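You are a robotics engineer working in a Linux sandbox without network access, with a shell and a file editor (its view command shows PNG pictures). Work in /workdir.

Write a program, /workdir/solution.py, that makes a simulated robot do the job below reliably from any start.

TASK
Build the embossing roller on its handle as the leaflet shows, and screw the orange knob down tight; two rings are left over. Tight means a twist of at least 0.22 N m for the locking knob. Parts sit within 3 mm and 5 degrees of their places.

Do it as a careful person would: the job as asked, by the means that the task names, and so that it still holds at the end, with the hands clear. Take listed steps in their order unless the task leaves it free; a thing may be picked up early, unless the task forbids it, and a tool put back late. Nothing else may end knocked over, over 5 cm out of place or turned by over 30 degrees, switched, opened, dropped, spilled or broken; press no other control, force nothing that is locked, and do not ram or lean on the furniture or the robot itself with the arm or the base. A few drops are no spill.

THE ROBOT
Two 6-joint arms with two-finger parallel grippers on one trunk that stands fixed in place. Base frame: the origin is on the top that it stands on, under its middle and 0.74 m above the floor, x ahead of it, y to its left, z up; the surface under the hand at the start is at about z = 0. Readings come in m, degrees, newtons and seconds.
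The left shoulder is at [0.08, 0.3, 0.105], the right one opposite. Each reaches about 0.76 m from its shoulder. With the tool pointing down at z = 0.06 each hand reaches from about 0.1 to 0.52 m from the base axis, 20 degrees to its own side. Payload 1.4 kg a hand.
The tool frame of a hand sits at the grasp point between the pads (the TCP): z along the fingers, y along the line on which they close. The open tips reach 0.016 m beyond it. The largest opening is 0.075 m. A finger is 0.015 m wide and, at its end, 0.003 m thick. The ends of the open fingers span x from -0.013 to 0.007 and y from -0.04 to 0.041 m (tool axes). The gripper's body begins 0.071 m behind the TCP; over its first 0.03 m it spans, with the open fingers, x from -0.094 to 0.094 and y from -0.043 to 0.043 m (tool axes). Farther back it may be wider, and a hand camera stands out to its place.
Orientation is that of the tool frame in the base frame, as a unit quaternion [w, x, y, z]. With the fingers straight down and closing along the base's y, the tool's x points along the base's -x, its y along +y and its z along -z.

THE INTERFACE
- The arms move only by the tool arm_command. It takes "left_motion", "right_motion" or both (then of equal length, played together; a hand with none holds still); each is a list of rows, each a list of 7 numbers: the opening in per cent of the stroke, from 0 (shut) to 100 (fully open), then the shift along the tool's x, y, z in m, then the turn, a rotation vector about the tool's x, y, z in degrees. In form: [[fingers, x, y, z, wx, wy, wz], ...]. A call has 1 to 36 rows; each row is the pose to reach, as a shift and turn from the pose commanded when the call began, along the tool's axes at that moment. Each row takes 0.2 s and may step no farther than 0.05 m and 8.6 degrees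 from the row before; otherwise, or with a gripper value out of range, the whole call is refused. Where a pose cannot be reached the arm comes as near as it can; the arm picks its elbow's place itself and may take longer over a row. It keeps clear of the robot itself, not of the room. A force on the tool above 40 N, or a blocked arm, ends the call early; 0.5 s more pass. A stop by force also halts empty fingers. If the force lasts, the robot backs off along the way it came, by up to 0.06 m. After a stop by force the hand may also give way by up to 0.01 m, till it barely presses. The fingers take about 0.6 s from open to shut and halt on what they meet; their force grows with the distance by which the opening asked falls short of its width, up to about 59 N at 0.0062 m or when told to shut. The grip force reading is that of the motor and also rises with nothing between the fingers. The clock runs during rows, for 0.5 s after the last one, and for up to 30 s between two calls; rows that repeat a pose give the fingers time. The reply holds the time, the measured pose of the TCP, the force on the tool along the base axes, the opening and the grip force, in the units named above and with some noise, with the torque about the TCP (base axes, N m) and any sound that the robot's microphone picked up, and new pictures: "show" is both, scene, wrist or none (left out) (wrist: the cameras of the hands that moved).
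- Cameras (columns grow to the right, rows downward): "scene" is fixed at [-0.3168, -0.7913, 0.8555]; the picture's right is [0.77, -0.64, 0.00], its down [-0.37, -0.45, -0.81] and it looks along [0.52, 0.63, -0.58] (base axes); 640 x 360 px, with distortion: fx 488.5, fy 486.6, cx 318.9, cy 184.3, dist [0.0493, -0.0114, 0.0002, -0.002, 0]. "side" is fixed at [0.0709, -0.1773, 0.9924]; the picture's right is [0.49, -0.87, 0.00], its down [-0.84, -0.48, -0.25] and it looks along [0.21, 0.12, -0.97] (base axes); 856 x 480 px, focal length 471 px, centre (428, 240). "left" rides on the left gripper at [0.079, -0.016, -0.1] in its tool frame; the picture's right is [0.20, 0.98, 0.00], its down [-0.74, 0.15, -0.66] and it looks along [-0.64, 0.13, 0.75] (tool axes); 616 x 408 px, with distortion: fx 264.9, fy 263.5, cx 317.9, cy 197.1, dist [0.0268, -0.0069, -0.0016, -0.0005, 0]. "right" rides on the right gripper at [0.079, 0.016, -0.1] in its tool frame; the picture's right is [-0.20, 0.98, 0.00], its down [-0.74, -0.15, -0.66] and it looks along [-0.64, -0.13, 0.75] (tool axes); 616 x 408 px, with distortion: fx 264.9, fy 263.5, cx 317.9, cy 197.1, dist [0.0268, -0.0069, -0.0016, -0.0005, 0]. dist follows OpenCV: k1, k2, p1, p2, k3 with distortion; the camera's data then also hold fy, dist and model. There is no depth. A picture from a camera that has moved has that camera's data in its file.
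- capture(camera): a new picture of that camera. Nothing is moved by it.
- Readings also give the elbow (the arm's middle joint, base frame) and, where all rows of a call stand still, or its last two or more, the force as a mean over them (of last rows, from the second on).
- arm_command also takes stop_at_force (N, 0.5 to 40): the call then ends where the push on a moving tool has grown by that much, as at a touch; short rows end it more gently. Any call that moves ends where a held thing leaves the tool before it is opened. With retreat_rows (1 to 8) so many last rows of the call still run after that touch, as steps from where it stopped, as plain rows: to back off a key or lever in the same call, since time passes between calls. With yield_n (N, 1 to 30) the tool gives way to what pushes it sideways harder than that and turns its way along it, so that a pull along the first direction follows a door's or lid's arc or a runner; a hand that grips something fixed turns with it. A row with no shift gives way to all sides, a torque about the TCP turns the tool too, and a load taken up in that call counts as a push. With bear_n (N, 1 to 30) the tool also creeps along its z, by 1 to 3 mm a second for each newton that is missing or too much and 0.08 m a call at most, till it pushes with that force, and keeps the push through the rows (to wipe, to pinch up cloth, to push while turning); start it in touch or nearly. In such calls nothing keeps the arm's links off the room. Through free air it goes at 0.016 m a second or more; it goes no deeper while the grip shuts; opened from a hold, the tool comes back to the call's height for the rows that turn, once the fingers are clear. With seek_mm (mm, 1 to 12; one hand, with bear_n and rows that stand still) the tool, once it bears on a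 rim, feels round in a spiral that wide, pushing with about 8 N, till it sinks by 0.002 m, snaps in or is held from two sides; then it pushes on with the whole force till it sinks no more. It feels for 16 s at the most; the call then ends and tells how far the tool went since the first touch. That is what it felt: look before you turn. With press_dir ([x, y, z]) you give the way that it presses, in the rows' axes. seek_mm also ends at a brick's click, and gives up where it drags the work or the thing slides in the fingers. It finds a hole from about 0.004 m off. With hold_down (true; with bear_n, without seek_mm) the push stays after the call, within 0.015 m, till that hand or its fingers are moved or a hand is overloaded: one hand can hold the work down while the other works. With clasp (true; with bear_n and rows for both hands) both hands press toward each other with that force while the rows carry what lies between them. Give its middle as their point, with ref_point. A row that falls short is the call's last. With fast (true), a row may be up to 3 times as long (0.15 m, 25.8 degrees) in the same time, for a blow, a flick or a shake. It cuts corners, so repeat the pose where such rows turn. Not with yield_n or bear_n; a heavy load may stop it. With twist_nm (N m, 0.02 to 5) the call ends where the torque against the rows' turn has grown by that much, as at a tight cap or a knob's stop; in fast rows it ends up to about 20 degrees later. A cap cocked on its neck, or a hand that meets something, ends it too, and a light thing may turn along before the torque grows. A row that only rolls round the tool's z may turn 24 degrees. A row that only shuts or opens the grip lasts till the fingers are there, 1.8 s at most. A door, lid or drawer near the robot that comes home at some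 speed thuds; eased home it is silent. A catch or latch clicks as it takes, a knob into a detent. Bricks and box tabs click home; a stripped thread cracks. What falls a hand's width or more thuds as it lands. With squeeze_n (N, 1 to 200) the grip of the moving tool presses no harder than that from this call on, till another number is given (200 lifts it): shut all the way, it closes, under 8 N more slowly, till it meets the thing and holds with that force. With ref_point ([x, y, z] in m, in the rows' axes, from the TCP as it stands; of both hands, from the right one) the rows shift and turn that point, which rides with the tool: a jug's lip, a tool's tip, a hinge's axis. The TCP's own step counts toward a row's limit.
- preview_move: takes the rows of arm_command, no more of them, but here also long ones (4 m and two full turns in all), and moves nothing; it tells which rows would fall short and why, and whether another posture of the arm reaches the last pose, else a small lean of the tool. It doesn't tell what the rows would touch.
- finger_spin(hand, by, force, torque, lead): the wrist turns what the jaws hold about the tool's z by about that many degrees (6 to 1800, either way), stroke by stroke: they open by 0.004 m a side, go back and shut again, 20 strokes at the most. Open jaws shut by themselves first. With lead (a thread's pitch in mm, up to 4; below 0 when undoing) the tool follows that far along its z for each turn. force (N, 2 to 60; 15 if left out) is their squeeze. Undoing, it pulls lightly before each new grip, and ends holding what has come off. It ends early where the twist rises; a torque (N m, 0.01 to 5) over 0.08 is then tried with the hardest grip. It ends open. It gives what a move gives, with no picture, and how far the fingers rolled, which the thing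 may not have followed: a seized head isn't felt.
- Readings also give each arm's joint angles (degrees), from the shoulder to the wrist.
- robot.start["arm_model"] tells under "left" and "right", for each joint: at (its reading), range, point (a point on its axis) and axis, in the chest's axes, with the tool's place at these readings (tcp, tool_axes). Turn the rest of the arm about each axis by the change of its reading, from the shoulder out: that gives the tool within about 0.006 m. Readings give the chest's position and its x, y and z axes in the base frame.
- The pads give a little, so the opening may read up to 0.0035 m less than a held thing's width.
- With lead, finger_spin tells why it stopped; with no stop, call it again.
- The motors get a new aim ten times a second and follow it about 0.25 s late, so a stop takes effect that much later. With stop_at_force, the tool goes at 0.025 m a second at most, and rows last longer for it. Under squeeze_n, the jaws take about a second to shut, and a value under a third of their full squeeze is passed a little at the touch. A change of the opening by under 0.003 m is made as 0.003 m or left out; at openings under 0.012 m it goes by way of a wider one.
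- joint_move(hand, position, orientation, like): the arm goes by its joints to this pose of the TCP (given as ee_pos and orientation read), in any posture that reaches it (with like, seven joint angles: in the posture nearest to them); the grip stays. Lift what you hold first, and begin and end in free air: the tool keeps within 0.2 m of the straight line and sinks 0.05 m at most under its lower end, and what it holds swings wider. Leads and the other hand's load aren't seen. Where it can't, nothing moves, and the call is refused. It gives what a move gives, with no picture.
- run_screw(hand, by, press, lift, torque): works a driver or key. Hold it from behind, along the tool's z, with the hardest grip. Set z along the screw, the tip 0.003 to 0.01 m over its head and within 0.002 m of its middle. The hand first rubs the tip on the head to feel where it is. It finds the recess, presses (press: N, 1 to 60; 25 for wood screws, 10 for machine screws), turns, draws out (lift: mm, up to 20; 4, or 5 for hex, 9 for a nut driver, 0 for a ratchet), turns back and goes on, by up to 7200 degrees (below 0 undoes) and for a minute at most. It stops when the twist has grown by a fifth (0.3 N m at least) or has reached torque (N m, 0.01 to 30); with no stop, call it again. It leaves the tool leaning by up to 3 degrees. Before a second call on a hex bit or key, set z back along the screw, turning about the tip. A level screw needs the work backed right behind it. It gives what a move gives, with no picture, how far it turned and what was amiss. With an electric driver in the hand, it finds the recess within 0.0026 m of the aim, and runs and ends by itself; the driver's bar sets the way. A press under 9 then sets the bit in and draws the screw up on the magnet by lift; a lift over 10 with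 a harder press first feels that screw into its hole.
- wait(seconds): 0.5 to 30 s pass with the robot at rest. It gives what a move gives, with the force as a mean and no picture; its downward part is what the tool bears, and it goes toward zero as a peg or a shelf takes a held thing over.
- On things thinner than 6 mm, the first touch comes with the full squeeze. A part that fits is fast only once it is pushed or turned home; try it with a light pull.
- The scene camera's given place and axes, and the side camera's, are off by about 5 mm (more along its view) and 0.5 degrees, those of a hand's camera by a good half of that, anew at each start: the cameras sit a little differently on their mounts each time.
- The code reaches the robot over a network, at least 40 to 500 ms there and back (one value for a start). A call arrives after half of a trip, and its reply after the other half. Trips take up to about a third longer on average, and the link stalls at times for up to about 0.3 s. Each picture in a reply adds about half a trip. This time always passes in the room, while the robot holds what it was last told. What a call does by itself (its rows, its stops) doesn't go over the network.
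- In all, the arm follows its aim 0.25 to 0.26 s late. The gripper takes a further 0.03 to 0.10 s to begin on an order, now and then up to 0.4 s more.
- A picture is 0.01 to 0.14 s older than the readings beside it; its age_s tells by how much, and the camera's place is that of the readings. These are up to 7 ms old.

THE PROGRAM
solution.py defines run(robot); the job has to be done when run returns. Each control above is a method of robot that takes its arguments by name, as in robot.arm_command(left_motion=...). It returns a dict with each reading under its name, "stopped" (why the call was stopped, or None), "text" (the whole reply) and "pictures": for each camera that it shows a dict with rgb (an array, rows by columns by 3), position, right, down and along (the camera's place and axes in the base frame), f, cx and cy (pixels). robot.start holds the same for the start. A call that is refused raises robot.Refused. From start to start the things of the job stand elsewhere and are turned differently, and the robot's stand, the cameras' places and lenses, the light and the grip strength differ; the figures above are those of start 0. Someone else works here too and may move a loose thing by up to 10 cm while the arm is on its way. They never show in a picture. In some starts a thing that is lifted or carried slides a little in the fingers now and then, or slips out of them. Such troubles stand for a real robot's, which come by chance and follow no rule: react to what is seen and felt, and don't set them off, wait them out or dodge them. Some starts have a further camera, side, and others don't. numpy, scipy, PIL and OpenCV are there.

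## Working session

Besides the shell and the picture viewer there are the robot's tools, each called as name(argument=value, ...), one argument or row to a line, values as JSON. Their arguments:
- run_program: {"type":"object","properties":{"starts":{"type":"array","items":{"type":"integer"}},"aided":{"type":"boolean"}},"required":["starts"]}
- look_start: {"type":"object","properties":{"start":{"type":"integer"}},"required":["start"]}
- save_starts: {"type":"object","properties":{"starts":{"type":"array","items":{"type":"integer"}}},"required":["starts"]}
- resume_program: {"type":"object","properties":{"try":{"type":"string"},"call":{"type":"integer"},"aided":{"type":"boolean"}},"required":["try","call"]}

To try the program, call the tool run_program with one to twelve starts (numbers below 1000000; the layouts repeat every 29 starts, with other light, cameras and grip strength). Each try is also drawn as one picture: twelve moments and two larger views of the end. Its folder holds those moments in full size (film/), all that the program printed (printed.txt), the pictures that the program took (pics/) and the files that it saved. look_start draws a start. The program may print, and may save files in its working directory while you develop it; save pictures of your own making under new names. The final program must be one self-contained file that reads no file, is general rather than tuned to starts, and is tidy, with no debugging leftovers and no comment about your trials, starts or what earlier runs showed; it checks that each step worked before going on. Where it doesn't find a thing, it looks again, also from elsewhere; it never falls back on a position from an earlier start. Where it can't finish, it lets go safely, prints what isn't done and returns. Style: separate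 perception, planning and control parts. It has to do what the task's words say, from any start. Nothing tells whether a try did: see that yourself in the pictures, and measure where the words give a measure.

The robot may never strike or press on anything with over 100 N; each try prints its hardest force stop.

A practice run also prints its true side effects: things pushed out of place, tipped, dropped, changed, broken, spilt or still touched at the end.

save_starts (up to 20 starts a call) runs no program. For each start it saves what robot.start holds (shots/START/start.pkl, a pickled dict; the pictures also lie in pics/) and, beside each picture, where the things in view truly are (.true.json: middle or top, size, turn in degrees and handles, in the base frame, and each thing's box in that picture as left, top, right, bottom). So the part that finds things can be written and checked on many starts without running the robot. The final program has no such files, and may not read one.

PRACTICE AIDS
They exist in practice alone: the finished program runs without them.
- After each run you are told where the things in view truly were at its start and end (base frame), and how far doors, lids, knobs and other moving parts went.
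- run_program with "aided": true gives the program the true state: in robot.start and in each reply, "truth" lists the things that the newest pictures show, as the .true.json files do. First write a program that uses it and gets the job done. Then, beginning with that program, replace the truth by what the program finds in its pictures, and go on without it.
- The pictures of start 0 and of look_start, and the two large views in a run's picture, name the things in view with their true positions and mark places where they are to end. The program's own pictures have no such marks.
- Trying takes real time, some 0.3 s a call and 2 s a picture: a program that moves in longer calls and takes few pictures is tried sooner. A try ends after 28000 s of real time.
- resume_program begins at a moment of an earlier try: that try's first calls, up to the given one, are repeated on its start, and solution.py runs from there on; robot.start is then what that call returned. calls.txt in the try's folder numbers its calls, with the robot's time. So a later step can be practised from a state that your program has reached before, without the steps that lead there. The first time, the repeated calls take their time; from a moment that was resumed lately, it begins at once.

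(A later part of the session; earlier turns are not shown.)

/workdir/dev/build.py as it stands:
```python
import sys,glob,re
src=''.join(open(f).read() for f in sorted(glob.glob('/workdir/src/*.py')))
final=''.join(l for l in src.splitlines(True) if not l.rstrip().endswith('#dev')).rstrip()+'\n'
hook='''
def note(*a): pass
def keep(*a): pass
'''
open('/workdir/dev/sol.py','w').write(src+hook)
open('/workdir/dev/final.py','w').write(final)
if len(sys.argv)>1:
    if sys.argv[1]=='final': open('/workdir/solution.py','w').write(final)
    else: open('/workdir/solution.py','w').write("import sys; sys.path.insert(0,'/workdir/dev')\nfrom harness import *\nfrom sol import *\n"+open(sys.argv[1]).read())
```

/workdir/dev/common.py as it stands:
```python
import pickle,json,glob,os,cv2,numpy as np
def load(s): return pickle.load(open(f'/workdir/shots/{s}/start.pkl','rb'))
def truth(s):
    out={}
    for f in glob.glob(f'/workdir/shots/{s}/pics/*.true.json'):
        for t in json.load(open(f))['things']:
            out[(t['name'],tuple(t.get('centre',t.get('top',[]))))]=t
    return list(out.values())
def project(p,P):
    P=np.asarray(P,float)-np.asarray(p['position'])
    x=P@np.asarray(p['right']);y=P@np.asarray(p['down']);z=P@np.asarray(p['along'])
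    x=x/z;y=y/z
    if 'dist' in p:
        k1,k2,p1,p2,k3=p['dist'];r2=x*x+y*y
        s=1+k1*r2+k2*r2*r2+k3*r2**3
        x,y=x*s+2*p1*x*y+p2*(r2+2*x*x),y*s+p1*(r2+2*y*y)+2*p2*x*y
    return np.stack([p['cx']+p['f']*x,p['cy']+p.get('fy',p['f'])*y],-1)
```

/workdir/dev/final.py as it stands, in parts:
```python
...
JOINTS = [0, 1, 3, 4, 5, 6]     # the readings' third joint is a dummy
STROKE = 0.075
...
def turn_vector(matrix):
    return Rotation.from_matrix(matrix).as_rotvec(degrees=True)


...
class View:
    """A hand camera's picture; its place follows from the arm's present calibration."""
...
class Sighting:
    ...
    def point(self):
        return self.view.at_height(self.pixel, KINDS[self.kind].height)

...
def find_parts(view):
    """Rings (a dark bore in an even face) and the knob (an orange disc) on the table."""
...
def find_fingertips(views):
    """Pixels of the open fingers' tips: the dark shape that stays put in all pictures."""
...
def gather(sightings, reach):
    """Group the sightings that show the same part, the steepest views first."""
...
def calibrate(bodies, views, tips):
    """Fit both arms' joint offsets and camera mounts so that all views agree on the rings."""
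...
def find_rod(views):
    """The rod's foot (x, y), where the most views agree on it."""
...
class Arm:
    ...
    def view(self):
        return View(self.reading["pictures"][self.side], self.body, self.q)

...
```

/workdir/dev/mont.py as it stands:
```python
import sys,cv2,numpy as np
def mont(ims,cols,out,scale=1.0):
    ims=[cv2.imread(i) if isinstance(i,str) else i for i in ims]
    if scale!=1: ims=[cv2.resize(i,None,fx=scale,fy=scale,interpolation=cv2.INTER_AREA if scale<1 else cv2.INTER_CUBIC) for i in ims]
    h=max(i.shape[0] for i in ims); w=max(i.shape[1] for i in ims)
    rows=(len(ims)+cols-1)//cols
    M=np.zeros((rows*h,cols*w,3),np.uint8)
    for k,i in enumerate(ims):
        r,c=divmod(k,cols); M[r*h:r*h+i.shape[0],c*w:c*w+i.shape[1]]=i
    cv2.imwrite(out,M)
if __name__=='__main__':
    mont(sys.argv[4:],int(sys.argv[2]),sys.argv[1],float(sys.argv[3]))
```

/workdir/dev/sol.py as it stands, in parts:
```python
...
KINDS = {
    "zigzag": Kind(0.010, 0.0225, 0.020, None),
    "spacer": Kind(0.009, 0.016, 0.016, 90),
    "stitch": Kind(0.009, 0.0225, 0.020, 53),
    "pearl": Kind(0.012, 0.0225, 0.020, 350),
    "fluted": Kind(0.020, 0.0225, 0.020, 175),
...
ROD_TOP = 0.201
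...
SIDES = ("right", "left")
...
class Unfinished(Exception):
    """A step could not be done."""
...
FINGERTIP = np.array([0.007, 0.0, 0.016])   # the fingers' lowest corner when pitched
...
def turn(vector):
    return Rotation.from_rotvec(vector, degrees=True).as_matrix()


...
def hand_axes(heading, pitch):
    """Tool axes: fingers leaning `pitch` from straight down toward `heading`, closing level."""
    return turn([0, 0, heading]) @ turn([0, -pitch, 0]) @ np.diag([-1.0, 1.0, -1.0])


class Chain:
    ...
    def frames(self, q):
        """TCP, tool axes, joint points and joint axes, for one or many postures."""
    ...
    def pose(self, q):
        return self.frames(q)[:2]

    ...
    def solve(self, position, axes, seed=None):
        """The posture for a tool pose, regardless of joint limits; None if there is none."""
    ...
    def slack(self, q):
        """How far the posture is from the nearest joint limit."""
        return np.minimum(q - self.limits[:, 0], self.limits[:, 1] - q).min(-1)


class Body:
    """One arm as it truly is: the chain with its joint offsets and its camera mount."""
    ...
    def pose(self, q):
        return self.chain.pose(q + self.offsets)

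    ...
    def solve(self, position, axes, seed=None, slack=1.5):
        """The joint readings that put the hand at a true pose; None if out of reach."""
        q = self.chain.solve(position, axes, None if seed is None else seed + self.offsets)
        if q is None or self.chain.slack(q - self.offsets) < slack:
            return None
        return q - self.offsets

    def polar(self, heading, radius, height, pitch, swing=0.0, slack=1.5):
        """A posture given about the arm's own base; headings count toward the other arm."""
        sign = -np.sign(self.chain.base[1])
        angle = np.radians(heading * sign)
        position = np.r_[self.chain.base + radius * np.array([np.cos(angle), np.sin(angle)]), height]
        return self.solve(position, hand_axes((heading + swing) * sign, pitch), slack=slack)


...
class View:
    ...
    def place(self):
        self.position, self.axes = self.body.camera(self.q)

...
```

```bash
cd /workdir && cat > src/30_planning.py <<'EOF'
# ======================================================================= planning

HOVER = 0.055           # from here the hand comes straight down on a part
ROOM = 0.025            # kept between a travelling arm and everything else
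LEAFLET_GAP = 0.145     # the leaflet's foot stands this far behind the rod


@dataclass(eq=False)
class Part:
    kind: str
    place: np.ndarray


@dataclass
class Grasp:
    body: Body
    heading: float
    pitch: float
    cost: float

    @property
    def axes(self):
        return hand_axes(self.heading, self.pitch)

    def position(self, place, lift=0.0):
        """The TCP that has the fingertips `lift` over the table on both sides of a part."""
        ahead = turn([0, 0, self.heading])[:, 0]
        return np.r_[place[:2], lift] - 0.001 * ahead - self.axes @ FINGERTIP


def opening_for(kind):
    return 2 * KINDS[kind].radius + 0.022


def hand_spheres(opening):
    """Spheres (x, y, z, radius) that cover fingers, gripper, wrist and camera, in tool axes."""
    spheres = []
    for along in (0, 0.08, 0.2, 0.36, 0.56, 0.8, 1):
        radius = 0.003 + 0.011 * along
        for x in np.linspace(0.007 - radius, radius - 0.003 - 0.057 * along, 3):
            spheres += [(x, sign * (opening / 2 + 0.8 * radius), 0.013 - 0.08 * along, radius) for sign in (-1, 1)]
    spheres += [(x, y, -0.083, 0.014) for x in (-0.05, -0.018, 0.014) for y in (-0.034, 0, 0.034)]
    spheres += [(-0.045, 0, -0.11, 0.035), (-0.045, 0, -0.15, 0.035), (-0.085, 0, -0.166, 0.04),
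                (-0.045, 0, -0.2, 0.04), (0.02, 0, -0.113, 0.02), (0.055, 0, -0.111, 0.02),
                (0.085, 0.016, -0.107, 0.018), (0.085, -0.016, -0.107, 0.018)]
    return np.array(spheres)


def arm_spheres(body, postures, opening):
    """Centres and radii of spheres over the hand and, last, ten over the forearm and upper arm."""
    position, axes, joints, _ = body.chain.frames(np.atleast_2d(postures) + body.offsets)
    hand = hand_spheres(opening)
    along = np.linspace(0, 1, 5)[:, None]
    links = [joints[:, None, i] * (1 - along) + joints[:, None, i - 1] * along for i in (3, 2)]
    centres = np.concatenate([position[:, None] + hand[:, :3] @ axes.transpose(0, 2, 1), *links], 1)
    return centres, np.r_[hand[:, 3], np.full(10, 0.045)]


def sphere_gap(centres, radii, others, other_radii):
    distance = np.linalg.norm(centres[:, :, None] - others[:, None], axis=-1)
    return (distance - radii[:, None] - other_radii).min((1, 2))


class Table:
    """What stands on the table, and ways round it."""

    def __init__(self, bodies):
        self.bodies = bodies
        self.rod = None
        self.parts = []

    def columns(self, without=None):
        """Upright cylinders (x, y, radius, top) for the trunk, the arms' feet, the stand and the parts."""
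        columns = [(0, 0, 0.06, 0.04), (0, 0, 0.03, 1.0)] + [(*body.chain.base, 0.055, 0.12) for body in self.bodies]
        if self.rod is not None:
            columns += [(*self.rod, 0.06, 0.005), (*self.rod, 0.043, 0.04), (*self.rod, 0.0225, ROD_TOP + 0.015)]
        columns += [(*part.place, KINDS[part.kind].radius, KINDS[part.kind].height)
                    for part in self.parts if part is not without]
        return np.array(columns)

    def clearance(self, body, postures, opening, without=None, other=None):
        """The least gap at each posture between the arm and all but the table top."""
        centres, radii = arm_spheres(body, postures, opening)
        hand, columns = centres[:, :-10], self.columns(without)
        beside = np.linalg.norm(centres[:, :-5, None, :2] - columns[:, :2], axis=-1) - columns[:, 2]
        above = centres[:, :-5, None, 2] - columns[:, 3]
        distance = np.hypot(np.maximum(beside, 0), np.maximum(above, 0)) + np.minimum(np.maximum(beside, above), 0)
        gaps = [(distance.min(2) - radii[:-5]).min(1), sphere_gap(hand, radii[:-10], centres[:, -4:], radii[-4:])]
        if self.rod is not None:
            gaps.append((self.rod[0] + LEAFLET_GAP + 0.25 * hand[..., 2] - hand[..., 0] - radii[:-10]).min(1))
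        if other is not None:
            gaps.append(sphere_gap(centres, radii, *other))
        return np.min(gaps, 0)

    def route(self, body, start, goal, opening, other, floor):
        """Postures from start to goal, the TCP above `floor`, with straight joint moves between them."""
        nodes = [start, goal] + [body.polar(heading, radius, height, pitch)
                                 for radius, height, pitch in ((0.2, 0.1, 5), (0.2, 0.2, 15), (0.28, 0.1, 28),
                                                               (0.28, 0.18, 28), (0.3, 0.27, 30), (0.36, 0.1, 30),
                                                               (0.36, 0.18, 30), (0.36, 0.28, 36), (0.44, 0.14, 32))
                                 for heading in range(-45, 91, 15)]
        nodes = np.array([q for q in nodes if q is not None])
        places = body.pose(nodes)[0]
        end_gaps = self.clearance(body, nodes[:2], opening, other=other)

        def free(postures):
            at = body.pose(postures)[0]
            away = np.linalg.norm(at[:, None] - places[:2], axis=-1)
            room = np.minimum((end_gaps + 0.15 * away).min(1), ROOM) - 0.003
            height = np.minimum((places[:2, 2] + 0.15 * away).min(1), floor) - 0.003
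            return (self.clearance(body, postures, opening, other=other) > room) & (at[:, 2] > height)

        def length(i, j):
            return np.linalg.norm(places[i] - places[j]) + 0.001 * np.linalg.norm(nodes[i] - nodes[j])

        usable, done = np.flatnonzero(free(nodes)), set()
        queue = [(0.0, 0.0, (0,))]
        while queue:
            _, cost, path = heapq.heappop(queue)
            here = path[-1]
            if here in done:
                continue
            if here and not free(np.linspace(nodes[path[-2]], nodes[here], int(length(path[-2], here) / 0.02) + 3)).all():
                continue
            if here == 1:
                return [nodes[i] for i in path[1:]]
            done.add(here)
            for there in set(usable) - done:
                total = cost + length(here, there) + 0.05
                heapq.heappush(queue, (total + length(there, 1), total, path + (there,)))
        raise Unfinished(f"no free way for the {body.side} arm")

    def rod_pitch(self, body):
        """The least pitch at which a hand can hold a part over the rod; None if it is too much."""
        above = np.r_[self.rod, ROD_TOP + 0.045]
        for pitch in range(28, 39, 2):
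            if body.solve(above, hand_axes(body.chain.heading(above), pitch), slack=2.5) is not None:
                return pitch
        return None

    def grasp(self, body, part, pitches):
        """The best way for one arm to take a part at one of these pitches; None if there is none."""
        options = []
        for pitch in pitches:
            for swing in range(-90, 91, 10):
                grasp = Grasp(body, body.chain.heading(part.place) + swing, pitch, 0.0)
                ends = [body.solve(grasp.position(part.place, lift), grasp.axes, slack=4) for lift in (0, HOVER)]
                if ends[0] is None or ends[1] is None:
                    continue
                gap = self.clearance(body, np.linspace(*ends, 4), opening_for(part.kind), without=part).min()
                reach = np.linalg.norm(part.place - body.chain.base)
                grasp.cost = ((swing / 60) ** 2 + 150 * max(0.018 - gap, 0) + (pitch - pitches[0]) / 20
                              + (abs(reach - 0.35) / 0.2) ** 2)
                if gap > 0.003:
                    options.append(grasp)
        return min(options, key=lambda grasp: grasp.cost, default=None)

    def grasp_for_rod(self, part):
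        """The best grasp with which the part can go straight onto the rod; None if there is none."""
        least = [(body, self.rod_pitch(body)) for body in self.bodies]
        options = [self.grasp(body, part, range(pitch, 39, 5)) for body, pitch in least if pitch]
        return min(filter(None, options), key=lambda grasp: grasp.cost, default=None)


EOF
python3 dev/build.py && cat > dev/t6.py <<'EOF'
import sys,time,pickle; sys.path.insert(0,'/workdir/dev')
from common import *
import sol; from sol import *
np.set_printoptions(linewidth=220,suppress=True,precision=3)
for s in range(29):
    st=load(s); B=[Body(st,sd) for sd in SIDES]; T=Table(B)
    T.rod=np.array((.335,.04) if s in (2,6,7,17,23,27) else (.385,-.11) if s in (12,19) else (.335,-.06) if s in (9,28) else (.385,-.01))
    T.parts=[Part('knob' if 'knob' in t['name'] else t['name'].split()[0],np.array(t['centre'][:2])) for t in truth(s) if 'ring' in t['name'] or 'knob' in t['name']]
    out=[];t0=time.time()
    for p in T.parts:
        if p.kind=='rope': continue
        g=T.grasp_for_rod(p)
        if g is None: out.append(f'NONE {p.kind}{p.place}'); continue
        q=g.body.solve(g.position(p.place),g.axes)
        if g.cost>1.6: out.append(f"{p.kind}{p.place} {g.body.side[0]} sw{g.heading-g.body.chain.heading(p.place):.0f} p{g.pitch} gap{T.clearance(g.body,q,opening_for(p.kind),p)[0]*1e3:.0f};")
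    print(s,[T.rod_pitch(b) for b in B],*out,f'{time.time()-t0:.1f}s')
EOF
python3 dev/t6.py
```

```text
0 [28, 30] 3.7s
1 [28, 30] spacer[ 0.478 -0.048] r sw0 p28 gap11; 3.7s
2 [28, 28] pearl[0.272 0.029] r sw-50 p28 gap6; 3.9s
3 [28, 30] 3.4s
4 [28, 30] 3.1s
5 [28, 30] NONE spacer[ 0.47  -0.039] knob[0.471 0.026] l sw0 p30 gap3; 3.6s
6 [28, 28] 4.2s
7 [28, 28] 4.1s
8 [28, 30] NONE fluted[ 0.472 -0.005] 3.6s
9 [28, 30] knob[ 0.392 -0.111] r sw90 p28 gap6; 2.9s
10 [28, 30] 3.2s
11 [28, 30] NONE fluted[0.463 0.02 ] 3.7s
12 [28, None] fluted[ 0.483 -0.026] r sw-60 p38 gap19; stitch[ 0.327 -0.049] r sw-80 p28 gap19; zigzag[0.33  0.228] r sw0 p33 gap32; 2.3s
13 [28, 30] 3.4s
14 [28, 30] 3.6s
15 [28, 30] NONE knob[ 0.475 -0.004] 3.7s
16 [28, 30] 4.0s
17 [28, 28] spacer[ 0.416 -0.011] r sw-10 p28 gap7; 3.8s
18 [28, 30] NONE fluted[ 0.468 -0.009] 3.7s
19 [28, None] 1.8s
20 [28, 30] spacer[ 0.44  -0.064] r sw90 p28 gap9; 3.8s
21 [28, 30] NONE fluted[0.46  0.015] 3.2s
22 [28, 30] 3.3s
23 [28, 28] 4.1s
24 [28, 30] NONE knob[ 0.468 -0.002] 3.5s
25 [28, 30] stitch[0.465 0.039] l sw-70 p30 gap6; 4.2s
26 [28, 30] 3.6s
27 [28, 28] 3.5s
28 [28, 30] spacer[ 0.445 -0.047] l sw0 p30 gap11; 3.0s
```

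```bash
cd /workdir && cat > dev/t7.py <<'EOF'
import sys,time,pickle; sys.path.insert(0,'/workdir/dev')
from common import *
import sol; from sol import *
np.set_printoptions(linewidth=220,suppress=True,precision=3)
st=load(8); B=[Body(st,sd) for sd in SIDES]; T=Table(B); T.rod=np.array([.385,-.01])
for part in (Part('fluted',np.array([.465,0.0])),):
  T.parts=[part]
  for b in B:
    print(b.side)
    for pitch in (10,16,22,28,33,38):
        row=[]
        for swing in range(-90,91,15):
            g=Grasp(b,b.chain.heading(part.place)+swing,pitch,0)
            ends=[b.solve(g.position(part.place,l),g.axes,slack=-20) for l in (0,HOVER)]
            if any(e is None for e in ends): row.append('   --   '); continue
            row.append(f"{T.clearance(b,np.linspace(*ends,4),opening_for(part.kind),part).min()*1e3:4.0f}/{min(b.chain.slack(e) for e in ends):3.0f}")
        print(pitch,*row)
EOF
python3 dev/t7.py; python3 - <<'EOF'
import sys; sys.path.insert(0,'/workdir/dev')
from mont import mont
import cv2,glob
F=['runs/005_start0/film/'+f for f in sorted(__import__('os').listdir('/workdir/runs/005_start0/film'))]
print(F)
EOF
```

```text
right
10    --       --       --       --       --       --       --       --       --       --       --       --       --   
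16    --       --       --     -20/  5  -41/ 10  -23/ 13   -2/ 14   -5/ 13   -4/ 10   -7/  5    --       --       --   
22    --       --     -11/ 10  -16/ 19  -31/ 25  -18/ 29  -10/ 30  -11/ 29   -4/ 25   -8/ 19   -8/ 10    --       --   
28    --     -13/  0  -19/ 17  -32/ 29  -38/ 37  -33/ 41  -21/ 43  -14/ 41   -8/ 37  -10/ 29   -8/ 17   -8/  0    --   
33    --     -13/  4  -25/ 23  -41/ 36  -47/ 45  -42/ 51  -26/ 52  -14/ 51  -11/ 45  -10/ 36   -8/ 23   -7/  4    --   
38    --     -16/  6  -29/ 28  -36/ 43  -50/ 54  -37/ 60  -30/ 62  -16/ 60  -12/ 54  -11/ 43   -8/ 28   -6/  6    --   
left
10    --       --       --       --       --       --       --       --       --       --       --       --       --   
16    --       --       --      -8/  5   -7/ 10   -4/ 13   -5/ 14   -3/ 13  -24/ 10  -40/  5    --       --       --   
22    --       --      -9/ 10   -8/ 19   -8/ 25   -4/ 29  -11/ 30  -10/ 29  -20/ 25  -31/ 19  -15/ 10    --       --   
28    --      -4/  0   -8/ 17   -8/ 29  -10/ 37   -8/ 41  -14/ 43  -21/ 41  -34/ 37  -38/ 29  -32/ 17  -19/  1    --   
33    --      -4/  4   -7/ 23   -8/ 36  -10/ 45  -11/ 51  -15/ 52  -26/ 51  -43/ 45  -47/ 36  -40/ 23  -25/  4    --   
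38    --      -6/  6   -5/ 28   -8/ 43  -11/ 54  -12/ 60  -16/ 62  -31/ 60  -38/ 54  -50/ 43  -35/ 28  -28/  6    --   
['runs/005_start0/film/00_0s.png', 'runs/005_start0/film/01_6s.png', 'runs/005_start0/film/02_6s.png', 'runs/005_start0/film/03_12s.png', 'runs/005_start0/film/04_18s.png', 'runs/005_start0/film/05_18s.png', 'runs/005_start0/film/06_24s.png', 'runs/005_start0/film/07_24s.png', 'runs/005_start0/film/08_30s.png', 'runs/005_start0/film/09_35s.png', 'runs/005_start0/film/10_35s.png', 'runs/005_start0/film/11_38s.png']
```

```bash
cd /workdir && cat > src/40_control.py <<'EOF'
# ======================================================================== control


class Arm:
    """Drives one arm through postures and keeps track of the pose that it has commanded."""

    def __init__(self, robot, body):
        self.robot, self.body, self.side = robot, body, body.side
        self.reading = robot.start
        self.aim = self.q
        self.opening = STROKE
        # how far each joint rests behind its command, after moving up and after moving down
        self.lag = np.outer([1, -1], [0.3, 1.1, 1.0, 1.0, 0.7, 0.5])

    def read(self, name):
        return np.array(self.reading[f"{self.side}_{name}"], float)

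    @property
    def q(self):
        """The joint readings, refined by the finer reading of the tool's place."""
        q = self.read("joint angles")[JOINTS]
        at, _, points, directions = self.body.chain.frames(q)
        return q + np.degrees(np.linalg.pinv(np.cross(directions, at - points).T) @ (self.read("ee_pos") - at))

    @property
    def pose(self):
        return self.body.pose(self.q)

    def spheres(self):
        return arm_spheres(self.body, self.q, STROKE)

    def look(self):
        self.reading = self.robot.capture(camera=self.side)
        return View(self.reading["pictures"][self.side], self.body, self.q)

    def send(self, aims, **options):
        """Command these postures, one a row; returns why the robot stopped, if it did."""
        for first in range(0, len(aims), 36):
            position, axes = self.body.chain.pose(self.aim)
            places, turns = self.body.chain.pose(np.array(aims[first:first + 36]))
            opening = np.full(len(places), np.clip(100 * self.opening / STROKE, 0, 100))
            rows = np.c_[opening, (places - position) @ axes, turn_vector(axes.T @ turns)]
            self.reading = self.robot.arm_command(**{f"{self.side}_motion": rows.tolist()}, **options)
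            if self.reading["stopped"]:
                self.aim = self.q
                return self.reading["stopped"]
            self.aim = aims[first + len(places) - 1]
        return None

    def lead(self, motion):
        """What to add to a posture so that joints which move this way come to rest on it."""
        return np.where(motion > 0.1, self.lag[0], np.where(motion < -0.1, self.lag[1], self.lag.mean(0)))

    def row_count(self, postures, pace):
        places, axes = self.body.chain.pose(postures)
        longest = np.linalg.norm(np.diff(places, axis=0), axis=1).max() / pace
        widest = np.linalg.norm(turn_vector(axes[1:] @ axes[:-1].transpose(0, 2, 1)), axis=1).max() / 7.5
        return int((len(postures) - 1) * max(longest, widest)) + 1

    def glide(self, aims, postures, pace):
        """Append commands that take up the joints' friction, then ease through the postures."""
        leads = self.lead(np.gradient(postures, axis=0) * (len(postures) - 1))
        path = postures + leads
        aims += list(np.linspace(aims[-1], path[0], self.row_count(np.array([aims[-1], path[0]]), 0.04) + 1)[1:])
        count = int(1.6 * self.row_count(path, pace)) + 2
        stations = (len(path) - 1) * (1 - np.cos(np.linspace(0, np.pi, count + 1)[1:])) / 2
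        aims += list(np.array([np.interp(stations, range(len(path)), joint) for joint in path.T]).T)

    def move(self, route, pace=0.04, **options):
        """Go through postures by straight joint moves, and learn the friction from the last one."""
        aims, stops = [self.aim], [self.q, *route]
        for start, end in zip(stops, stops[1:]):
            self.glide(aims, np.linspace(start, end, 13), pace)
        stopped = self.send(aims[1:] + aims[-1:], **options)
        if not stopped:
            motion = stops[-1] - stops[-2]
            self.lag += 0.4 * (self.aim - self.q - self.lag) * [motion > 3, motion < -3]
        note("move", self.side, "err", (self.pose[0] - self.body.pose(route[-1])[0]) * 1e3, (self.q - route[-1]).round(2))  #dev
        return stopped

    def line(self, position, axes=None):
        """Postures along the straight line from the hand's present pose to another."""
        start, start_axes = self.pose
        twist = np.zeros(3) if axes is None else turn_vector(axes @ start_axes.T)
        postures = [self.q]
        for t in np.linspace(0, 1, 7)[1:]:
            postures.append(self.body.solve(start + t * (position - start), turn(t * twist) @ start_axes, postures[-1], 0.5))
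            if postures[-1] is None:
                raise Unfinished(f"the {self.side} hand can't reach that far")
        return np.array(postures)

    def slide(self, position, axes=None, pace=0.02, **options):
        aims = [self.aim]
        self.glide(aims, self.line(position, axes), pace)
        stopped = self.send(aims[1:] + aims[-1:], **options)
        note("slide", self.side, "err", (self.pose[0] - position) * 1e3, "F", self.read("ft_force"))  #dev
        return stopped

    def grip(self, opening, **options):
        self.opening = opening
        self.send([self.aim] * 2, **options)
        return float(self.read("gripper_width"))


EOF
cat > src/50_job.py <<'EOF'
# ======================================================================== the job

SURVEY = ((0, 0.2, 0.14, -3), (35, 0.2, 0.14, -3), (70, 0.2, 0.14, -3), (70, 0.3, 0.19, 12),
          (40, 0.3, 0.19, 12), (10, 0.3, 0.19, 12), (42, 0.3, 0.24, 30), (45, 0.2, 0.2, 25))
PARKED = (0, 0.25, 0.2, 20)


class Job:
    def __init__(self, robot):
        self.arms = [Arm(robot, Body(robot.start, side)) for side in SIDES]
        self.table = Table([arm.body for arm in self.arms])
        self.stack = []

    def arm_of(self, body):
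        return next(arm for arm in self.arms if arm.body is body)

    def other(self, arm):
        return next(other for other in self.arms if other is not arm)

    def travel(self, arm, goal, floor=0.07):
        route = self.table.route(arm.body, arm.q, goal, max(arm.opening, 0.045), self.other(arm).spheres(), floor)
        return arm.move(route)

    def park(self, arm):
        self.travel(arm, arm.body.polar(*PARKED))

    def survey(self):
        views = []
        for arm in self.arms:
            for pose in SURVEY:
                arm.move([arm.body.polar(*pose)])
                views.append(arm.look())
            arm.move([arm.body.polar(*PARKED)])
        tips = {arm.side: find_fingertips([view for view in views if view.body is arm.body]) for arm in self.arms}
        calibrate(self.table.bodies, views, tips)
        keep("survey", views)  #dev
        self.table.rod = find_rod(views)
        if self.table.rod is None:
            raise Unfinished("the handle's rod is not to be seen")
        sightings = [s for view in views for s in find_parts(view)]
        sightings = [s for s in sightings if s.point[0] < self.table.rod[0] + LEAFLET_GAP]
        self.table.parts = [Part(group[0].kind, group[0].point[:2]) for group in gather(sightings, 0.02)]
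        note("parts", [(p.kind, p.place.round(3).tolist()) for p in self.table.parts])  #dev


EOF
cat > dev/e2.py <<'EOF'
def run(robot):
    robot=Spy(robot); note=robot.note; keep=robot.keep
    try:
        J=Job(robot); J.survey(); T=J.table
        pickle.dump(J,open('ck_%d.pkl'%robot.n,'wb'))
        for a in J.arms: note(a.lag,a.body.offsets)
        for kind in ('zigzag','spacer'):
            part,g=min(((p,T.grasp_for_rod(p)) for p in T.parts if p.kind==kind),key=lambda x:x[1].cost)
            a=J.arm_of(g.body); o=J.other(a); note(part,a.side,g.heading,g.pitch)
            a.opening=opening_for(kind)
            J.travel(a,a.body.solve(g.position(part.place,HOVER),g.axes))
            for lift in (0.025,0.0):
                v=a.look(); keep('hover',v)
                S=[s for s in find_parts(v) if s.kind==kind]; note([s.point for s in S])
                if S: part.place=min(S,key=lambda s:np.linalg.norm(s.point[:2]-part.place)).point[:2]
                a.slide(g.position(part.place,lift),g.axes)
            for k in (3,6,9):
                a.slide(g.position(part.place,-k/1000),g.axes); note('z',a.pose[0]-g.position(part.place))
                if a.pose[0][2]-g.position(part.place,-k/1000)[2]>0.003: break
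            v=a.look(); keep('low',v); note([s.point for s in find_parts(v) if s.kind==kind])
            note('width',a.grip(0,squeeze_n=25),a.read('grasp_force')); keep('grip',a.look())
            a.slide(g.position(part.place,HOVER),g.axes); keep('lift',a.look()); T.parts.remove(part)
            h=a.body.chain.heading(T.rod); gi=Grasp(a.body,h,g.pitch,0)
            J.travel(a,a.body.solve(gi.position(T.rod,ROD_TOP+0.03),gi.axes))
            go=Grasp(o.body,o.body.chain.heading(T.rod),30,0); back=turn([0,0,go.heading])[:,0]
            J.travel(o,o.body.solve(go.position(T.rod-0.14*back[:2],0.18),go.axes))
            a.slide(gi.position(T.rod,ROD_TOP+0.012),gi.axes,pace=0.005)
            keep('own',a.look()); keep('obs',o.look())
            if kind=='zigzag':
                pickle.dump((J,gi),open('ck_%d.pkl'%robot.n,'wb'))
                a.slide(gi.position(T.rod,ROD_TOP+0.03),gi.axes)
                J.park(o)
                J.travel(a,a.body.solve(g.position(part.place,HOVER),g.axes)); a.slide(g.position(part.place,0),g.axes); a.grip(opening_for(kind)); a.slide(g.position(part.place,HOVER),g.axes); J.park(a)
    except Exception: note(traceback.format_exc())
EOF
python3 dev/build.py dev/e2.py
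```

```text
(no output)
```

run_program(
  starts=[0],
)

```text
start 0: the program ran to its end; ended at 3 s after 2 calls; force stops 0; side effects: none; picture: runs/009_start0/film.png
truly, at the start (base frame, m): zigzag ring middle [0.362, -0.143, 0.005], turned 32.0 degrees; spacer ring middle [0.261, 0.094, 0.005], turned 97.0 degrees; stitch ring middle [0.242, -0.246, 0.005], turned -2.0 degrees; pearl ring middle [0.436, 0.278, 0.006], turned -29.0 degrees; fluted ring middle [0.478, 0.118, 0.01], turned 127.0 degrees; pearl ring middle [0.129, -0.121, 0.006], turned 123.0 degrees; stitch ring middle [0.352, 0.097, 0.005], turned -166.0 degrees; spacer ring middle [0.44, -0.106, 0.005], turned 146.0 degrees; zigzag ring middle [0.29, 0.235, 0.005], turned -5.0 degrees; locking knob middle [0.297, 0.004, 0.012], turned -50.0 degrees; rope ring middle [0.445, -0.224, 0.006], turned 63.0 degrees; l-letter tile middle [0.404, 0.396, 0.011], turned -97.0 degrees; rope ring middle [0.449, 0.197, 0.006], turned 100.0 degrees; y-letter tile middle [0.338, 0.396, 0.011], turned 179.0 degrees; y-letter tile middle [0.464, 0.393, 0.011], turned 98.0 degrees; i-letter tile middle [0.4, 0.448, 0.011], turned 178.0 degrees
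truly, at the end (base frame, m): zigzag ring middle [0.362, -0.143, 0.005], turned 32.0 degrees; spacer ring middle [0.261, 0.094, 0.005], turned 97.0 degrees; stitch ring middle [0.242, -0.246, 0.005], turned -2.0 degrees; pearl ring middle [0.436, 0.278, 0.006], turned -29.0 degrees; fluted ring middle [0.478, 0.118, 0.01], turned 127.0 degrees; pearl ring middle [0.129, -0.121, 0.006], turned 123.0 degrees; stitch ring middle [0.352, 0.097, 0.005], turned -166.0 degrees; spacer ring middle [0.44, -0.106, 0.005], turned 146.0 degrees; zigzag ring middle [0.29, 0.235, 0.005], turned -5.0 degrees; locking knob middle [0.297, 0.004, 0.012], turned -50.0 degrees; l-letter tile middle [0.404, 0.396, 0.011], turned -97.0 degrees; rope ring middle [0.449, 0.197, 0.006], turned 100.0 degrees; y-letter tile middle [0.338, 0.396, 0.011], turned 179.0 degrees; y-letter tile middle [0.464, 0.393, 0.011], turned 98.0 degrees; i-letter tile middle [0.4, 0.448, 0.011], turned 178.0 degrees; h-letter tile middle [0.272, 0.392, 0.011], turned -89.0 degrees
```

```bash
cd /workdir && cat $(ls -d runs/* | tail -1)/dev.txt | cut -c1-260
```

```text
[1 t3] move right err [ 4.9997 -0.7002 -0.7997] [-0.26 -0.08 -0.02 -1.2  -0.13 -0.2 ]
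[2 t3]    reply: capture None ['taken']
[2 t3] Traceback (most recent call last):
  File "solution.py", line 7, in run
    J=Job(robot); J.survey(); T=J.table
                  ~~~~~~~~^^
  File "/workdir/dev/sol.py", line 712, in survey
    views.append(arm.look())
                 ~~~~~~~~^^
  File "/workdir/dev/sol.py", line 610, in look
    return View(self.reading["pictures"][self.side], self.body, self.q)
                                                                ^^^^^^
  File "/workdir/dev/sol.py", line 597, in q
    q = self.read("joint angles")[JOINTS]
        ~~~~~~~~~^^^^^^^^^^^^^^^^
  File "/workdir/dev/sol.py", line 592, in read
    return np.array(self.reading[f"{self.side}_{name}"], float)
                    ~~~~~~~~~~~~^^^^^^^^^^^^^^^^^^^^^^^
KeyError: 'right_joint angles'
```

```bash
cd /workdir && python3 - <<'EOF'
p='src/40_control.py'; s=open(p).read()
s=s.replace('''        self.reading = self.robot.capture(camera=self.side)
''','''        self.send([self.aim], show="wrist")
''')
open(p,'w').write(s)
EOF
python3 dev/build.py dev/e2.py
```

```text
(no output)
```

run_program(
  starts=[0],
)

```text
start 0: the program ran to its end; ended at 168 s after 73 calls; force stops 0; side effects: roller ring2 is still touched; picture: runs/010_start0/film.png
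truly, at the start (base frame, m): zigzag ring middle [0.362, -0.143, 0.005], turned 32.0 degrees; spacer ring middle [0.261, 0.094, 0.005], turned 97.0 degrees; stitch ring middle [0.242, -0.246, 0.005], turned -2.0 degrees; pearl ring middle [0.436, 0.278, 0.006], turned -29.0 degrees; fluted ring middle [0.478, 0.118, 0.01], turned 127.0 degrees; pearl ring middle [0.129, -0.121, 0.006], turned 123.0 degrees; stitch ring middle [0.352, 0.097, 0.005], turned -166.0 degrees; spacer ring middle [0.44, -0.106, 0.005], turned 146.0 degrees; zigzag ring middle [0.29, 0.235, 0.005], turned -5.0 degrees; locking knob middle [0.297, 0.004, 0.012], turned -50.0 degrees; rope ring middle [0.445, -0.224, 0.006], turned 63.0 degrees; l-letter tile middle [0.404, 0.396, 0.011], turned -97.0 degrees; rope ring middle [0.449, 0.197, 0.006], turned 100.0 degrees; y-letter tile middle [0.338, 0.396, 0.011], turned 179.0 degrees; y-letter tile middle [0.464, 0.393, 0.011], turned 98.0 degrees; i-letter tile middle [0.4, 0.448, 0.011], turned 178.0 degrees
truly, at the end (base frame, m): zigzag ring middle [0.362, -0.143, 0.005], turned 31.0 degrees; spacer ring middle [0.387, -0.012, 0.209], turned 99.0 degrees; stitch ring middle [0.242, -0.246, 0.005], turned -2.0 degrees; pearl ring middle [0.436, 0.278, 0.006], turned -29.0 degrees; fluted ring middle [0.478, 0.118, 0.01], turned 127.0 degrees; pearl ring middle [0.129, -0.121, 0.006], turned 123.0 degrees; stitch ring middle [0.352, 0.097, 0.005], turned -166.0 degrees; spacer ring middle [0.44, -0.106, 0.005], turned 146.0 degrees; zigzag ring middle [0.29, 0.235, 0.005], turned -5.0 degrees; locking knob middle [0.297, 0.004, 0.012], turned -50.0 degrees; roller handle middle [0.385, -0.01, 0.103], turned -90.0 degrees; rope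 ring middle [0.445, -0.224, 0.006], turned 63.0 degrees; leaflet middle [0.629, 0.023, 0.133], turned -89.0 degrees; rope ring middle [0.449, 0.197, 0.006], turned 100.0 degrees
```

```bash
cd /workdir && cat $(ls -d runs/* | tail -1)/dev.txt | cut -c1-200 | tail -n +12; ls $(ls -d runs/* | tail -1)/keep
```

```text
[22 t46] move left err [-0.1978  2.82    1.503 ] [-0.15 -0.61  0.22  0.35  0.03 -0.22]
[24 t50] move left err [-1.6061 -3.6921 -0.7994] [ 0.23  0.54 -0.41 -0.2  -0.47  0.29]
[26 t54] move left err [-0.3132  1.4359 -0.8995] [ 0.02  0.34 -0.19  0.53  0.29 -0.2 ]
[28 t58] move left err [ 1.1579 -1.1053 -2.4993] [ 0.03 -0.09  0.7  -0.85 -0.07  0.69]
[30 t62] move left err [-1.5435 -2.3607  2.8001] [ 0.21  0.21 -0.82  0.46 -0.62 -0.1 ]
[32 t66] move left err [-3.524   3.7231  0.2078] [-0.06 -0.9   0.37  0.66  0.03  0.18]
[34 t71] move left err [-2.2001  2.0999 -4.3   ] [-0.08  0.38  0.53  0.3   0.57 -0.1 ]
[34 t71] calibrate 11 groups 90 of 90 rms 0.5505
[34 t71] calibrate 11 groups 90 of 90 rms 0.5271
[34 t71] calibrate 11 groups 90 of 90 rms 0.4751
[34 t71] rod [ 0.3912 -0.0067] 6.55
[34 t71] parts [('pearl', [0.136, -0.12]), ('stitch', [0.247, -0.243]), ('zigzag', [0.29, 0.238]), ('zigzag', [0.367, -0.139]), ('stitch', [0.354, 0.1]), ('spacer', [0.264, 0.095]), ('pearl', [0.435, 
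[34 t71] [[ 0.1042  0.7596  0.9312  1.      0.7     0.5   ]
 [-0.3484 -0.857  -0.9512 -1.0389 -0.7    -0.5   ]] [ 0.3135  0.5731 -1.4261 -0.8883 -1.3209 -0.1493]
[34 t71] [[ 0.3445  0.7345  1.1971  1.      0.7     0.5   ]
 [-0.2861 -0.7655 -1.0486 -1.1856 -0.7    -0.5   ]] [-0.9171  0.4193 -0.6584 -0.3277 -2.018  -1.5517]
[34 t71] Part(kind='zigzag', place=array([ 0.3668, -0.1393])) right 27.64 30
[35 t82] move right err [-1.3468 -0.3969 -1.6759] [-0.12  0.    0.31 -0.05 -0.53 -0.76]
[36 t83] [array([ 0.3702, -0.1372,  0.01  ])]
[37 t86] slide right err [1.5604 0.5228 0.5412] F [ 0.3 -0.5  1.5]
[38 t87] [array([ 0.3704, -0.1371,  0.01  ])]
[39 t89] slide right err [-1.0953 -0.3761  0.7253] F [-1.1 -1.2  4.8]
[40 t91] slide right err [-0.8799 -0.5894  3.526 ] F [-1.9 -2.2  8.4]
[40 t91] z [-0.0009 -0.0006  0.0005]
[41 t92] [array([ 0.37  , -0.1375,  0.01  ])]
[42 t94] width 0.0452 22.2
[44 t98] slide right err [-0.705  -1.8567 -2.7453] F [ 0.4  0.5 -2.5]
[46 t104] move right err [-0.0893 -0.621   1.5204] [ 0.08 -0.26  0.1  -0.08  0.28 -0.26]
[47 t107] move left err [-0.061   0.6348 -3.5286] [-0.04  0.13  0.57 -0.25  0.09  0.04]
[48 t110] slide right err [ 0.0118  0.6381 -4.9998] F [2.2 2.1 3.2]
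[51 t115] slide right err [-1.3391 -1.0913 -0.8655] F [-2.9 -2.5 -2.9]
[52 t118] move left err [-1.7024  0.6285 -0.2504] [ 0.28 -0.07  0.07  0.33  0.77  0.54]
[53 t124] move right err [ 0.4799 -2.0406 -1.5791] [-0.2   0.27 -0.03  0.12  0.36  0.3 ]
[54 t126] slide right err [-0.0194  0.6431  0.5599] F [-1.1 -1.2  4. ]
[56 t130] slide right err [-1.0905 -0.9424  0.6795] F [ 0.   0.4 -1.3]
[57 t133] move right err [-1.393   1.0605  0.3555] [ 0.18 -0.48  0.33 -0.08 -0.11 -0.06]
[57 t133] Part(kind='spacer', place=array([0.2635, 0.0947])) left -45.23 30
[58 t138] move left err [-0.867   0.6402 -1.5188] [-0.24  0.01  0.29 -0.1  -0.54 -0.25]
[59 t138] [array([0.2664, 0.0913, 0.009 ])]
[60 t141] slide left err [-1.5902 -0.7938 -1.5045] F [ 0.3 -0.4  1.5]
[61 t142] [array([0.267 , 0.0917, 0.009 ])]
[62 t144] slide left err [-2.2787  2.3703  1.5473] F [-2.5  1.5  9.6]
[63 t146] slide left err [-2.6766  1.9683  4.3574] F [-3.3  3.6 13. ]
[63 t146] z [-0.0027  0.002   0.0014]
[64 t147] [array([0.2675, 0.0923, 0.009 ])]
[65 t149] width 0.0316 20.8
[67 t153] slide left err [-0.8487  1.4837  0.0213] F [-0.1  0.3 -2.8]
[69 t159] move left err [-0.0689  1.453   1.5102] [-0.21 -0.9   1.27 -0.73 -0.12  0.35]
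[70 t163] move right err [ 1.6111  0.8528 -2.7244] [-0.01  0.5   0.13 -0.34  0.07 -0.26]
[71 t166] slide left err [ 0.4167 -1.4005 -7.3605] F [ 3.4 -1.7  1.2]
0034_survey.pkl
0036_hover.pkl
0038_hover.pkl
0041_low.pkl
0043_grip.pkl
0045_lift.pkl
0049_own.pkl
0050_obs.pkl
0059_hover.pkl
0061_hover.pkl
0064_low.pkl
0066_grip.pkl
0068_lift.pkl
0072_own.pkl
0073_obs.pkl
```

```bash
cd /workdir && cat > dev/kv.py <<'EOF'
import sys,pickle,glob; sys.path.insert(0,'/workdir/dev')
import numpy as np, sol
from mont import mont
def K(f): return pickle.load(open(f,'rb'))[0]
if __name__=='__main__':
    run,cols,scale=sys.argv[1],int(sys.argv[2]),float(sys.argv[3])
    F=sorted(f for p in sys.argv[4:] for f in glob.glob(f'/workdir/runs/{run}*/keep/*{p}*'))
    print([f.split('/')[-1] for f in F])
    mont([np.ascontiguousarray(K(f).image[::-1,::-1,::-1]).astype(np.uint8) for f in F],cols,'/workdir/dev/m.png',scale)
EOF
cat dev/mont.py; python3 dev/kv.py 010 3 1 0036 0041 0045 0049 0050 0064 0068 0072 0073
```

```text
import sys,cv2,numpy as np
def mont(ims,cols,out,scale=1.0):
    ims=[cv2.imread(i) if isinstance(i,str) else i for i in ims]
    if scale!=1: ims=[cv2.resize(i,None,fx=scale,fy=scale,interpolation=cv2.INTER_AREA if scale<1 else cv2.INTER_CUBIC) for i in ims]
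    h=max(i.shape[0] for i in ims); w=max(i.shape[1] for i in ims)
    rows=(len(ims)+cols-1)//cols
    M=np.zeros((rows*h,cols*w,3),np.uint8)
    for k,i in enumerate(ims):
        r,c=divmod(k,cols); M[r*h:r*h+i.shape[0],c*w:c*w+i.shape[1]]=i
    cv2.imwrite(out,M)
if __name__=='__main__':
    mont(sys.argv[4:],int(sys.argv[2]),sys.argv[1],float(sys.argv[3]))
['0036_hover.pkl', '0041_low.pkl', '0045_lift.pkl', '0049_own.pkl', '0050_obs.pkl', '0064_low.pkl', '0068_lift.pkl', '0072_own.pkl', '0073_obs.pkl']
```

View /workdir/dev/m.png

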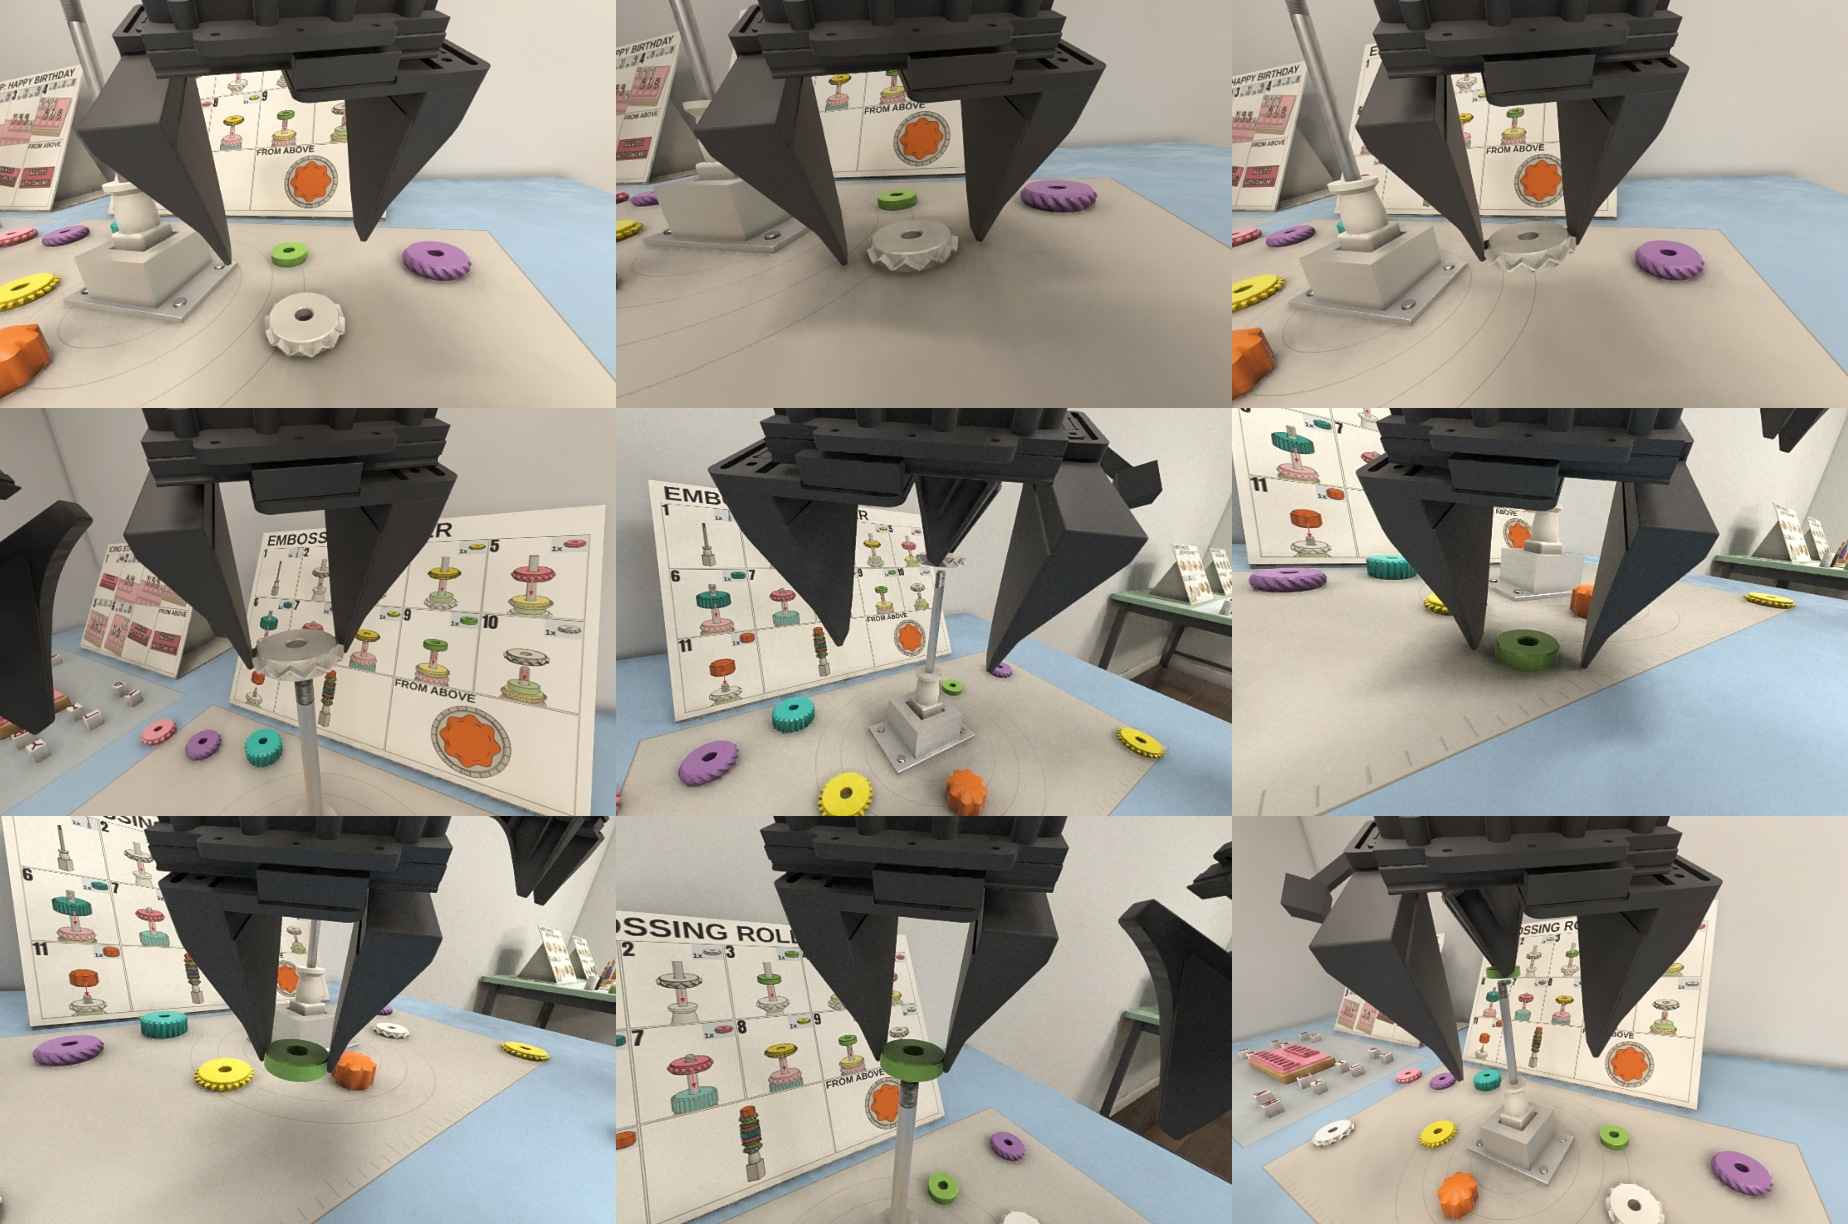

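```bash
cd /workdir && cat > dev/z1.py <<'EOF'
from kv import *
import cv2
F=sorted(glob.glob('/workdir/runs/010*/keep/*'))
out=[]
for tag,(x,y,h) in (('0049',(300,262,70)),('0072',(297,262,70)),('0050',(324,165,45)),('0073',(272,168,45)),('0041',(295,245,70)),('0064',(297,240,70))):
    im=K([f for f in F if tag in f][0]).image[::-1,::-1,::-1].astype(np.uint8)
    out.append(cv2.resize(im[y-h:y+h,x-h:x+h],(560,560),interpolation=cv2.INTER_CUBIC))
mont(out,3,'/workdir/dev/m.png')
EOF
cd dev; python3 z1.py
```

```text
(no output)
```

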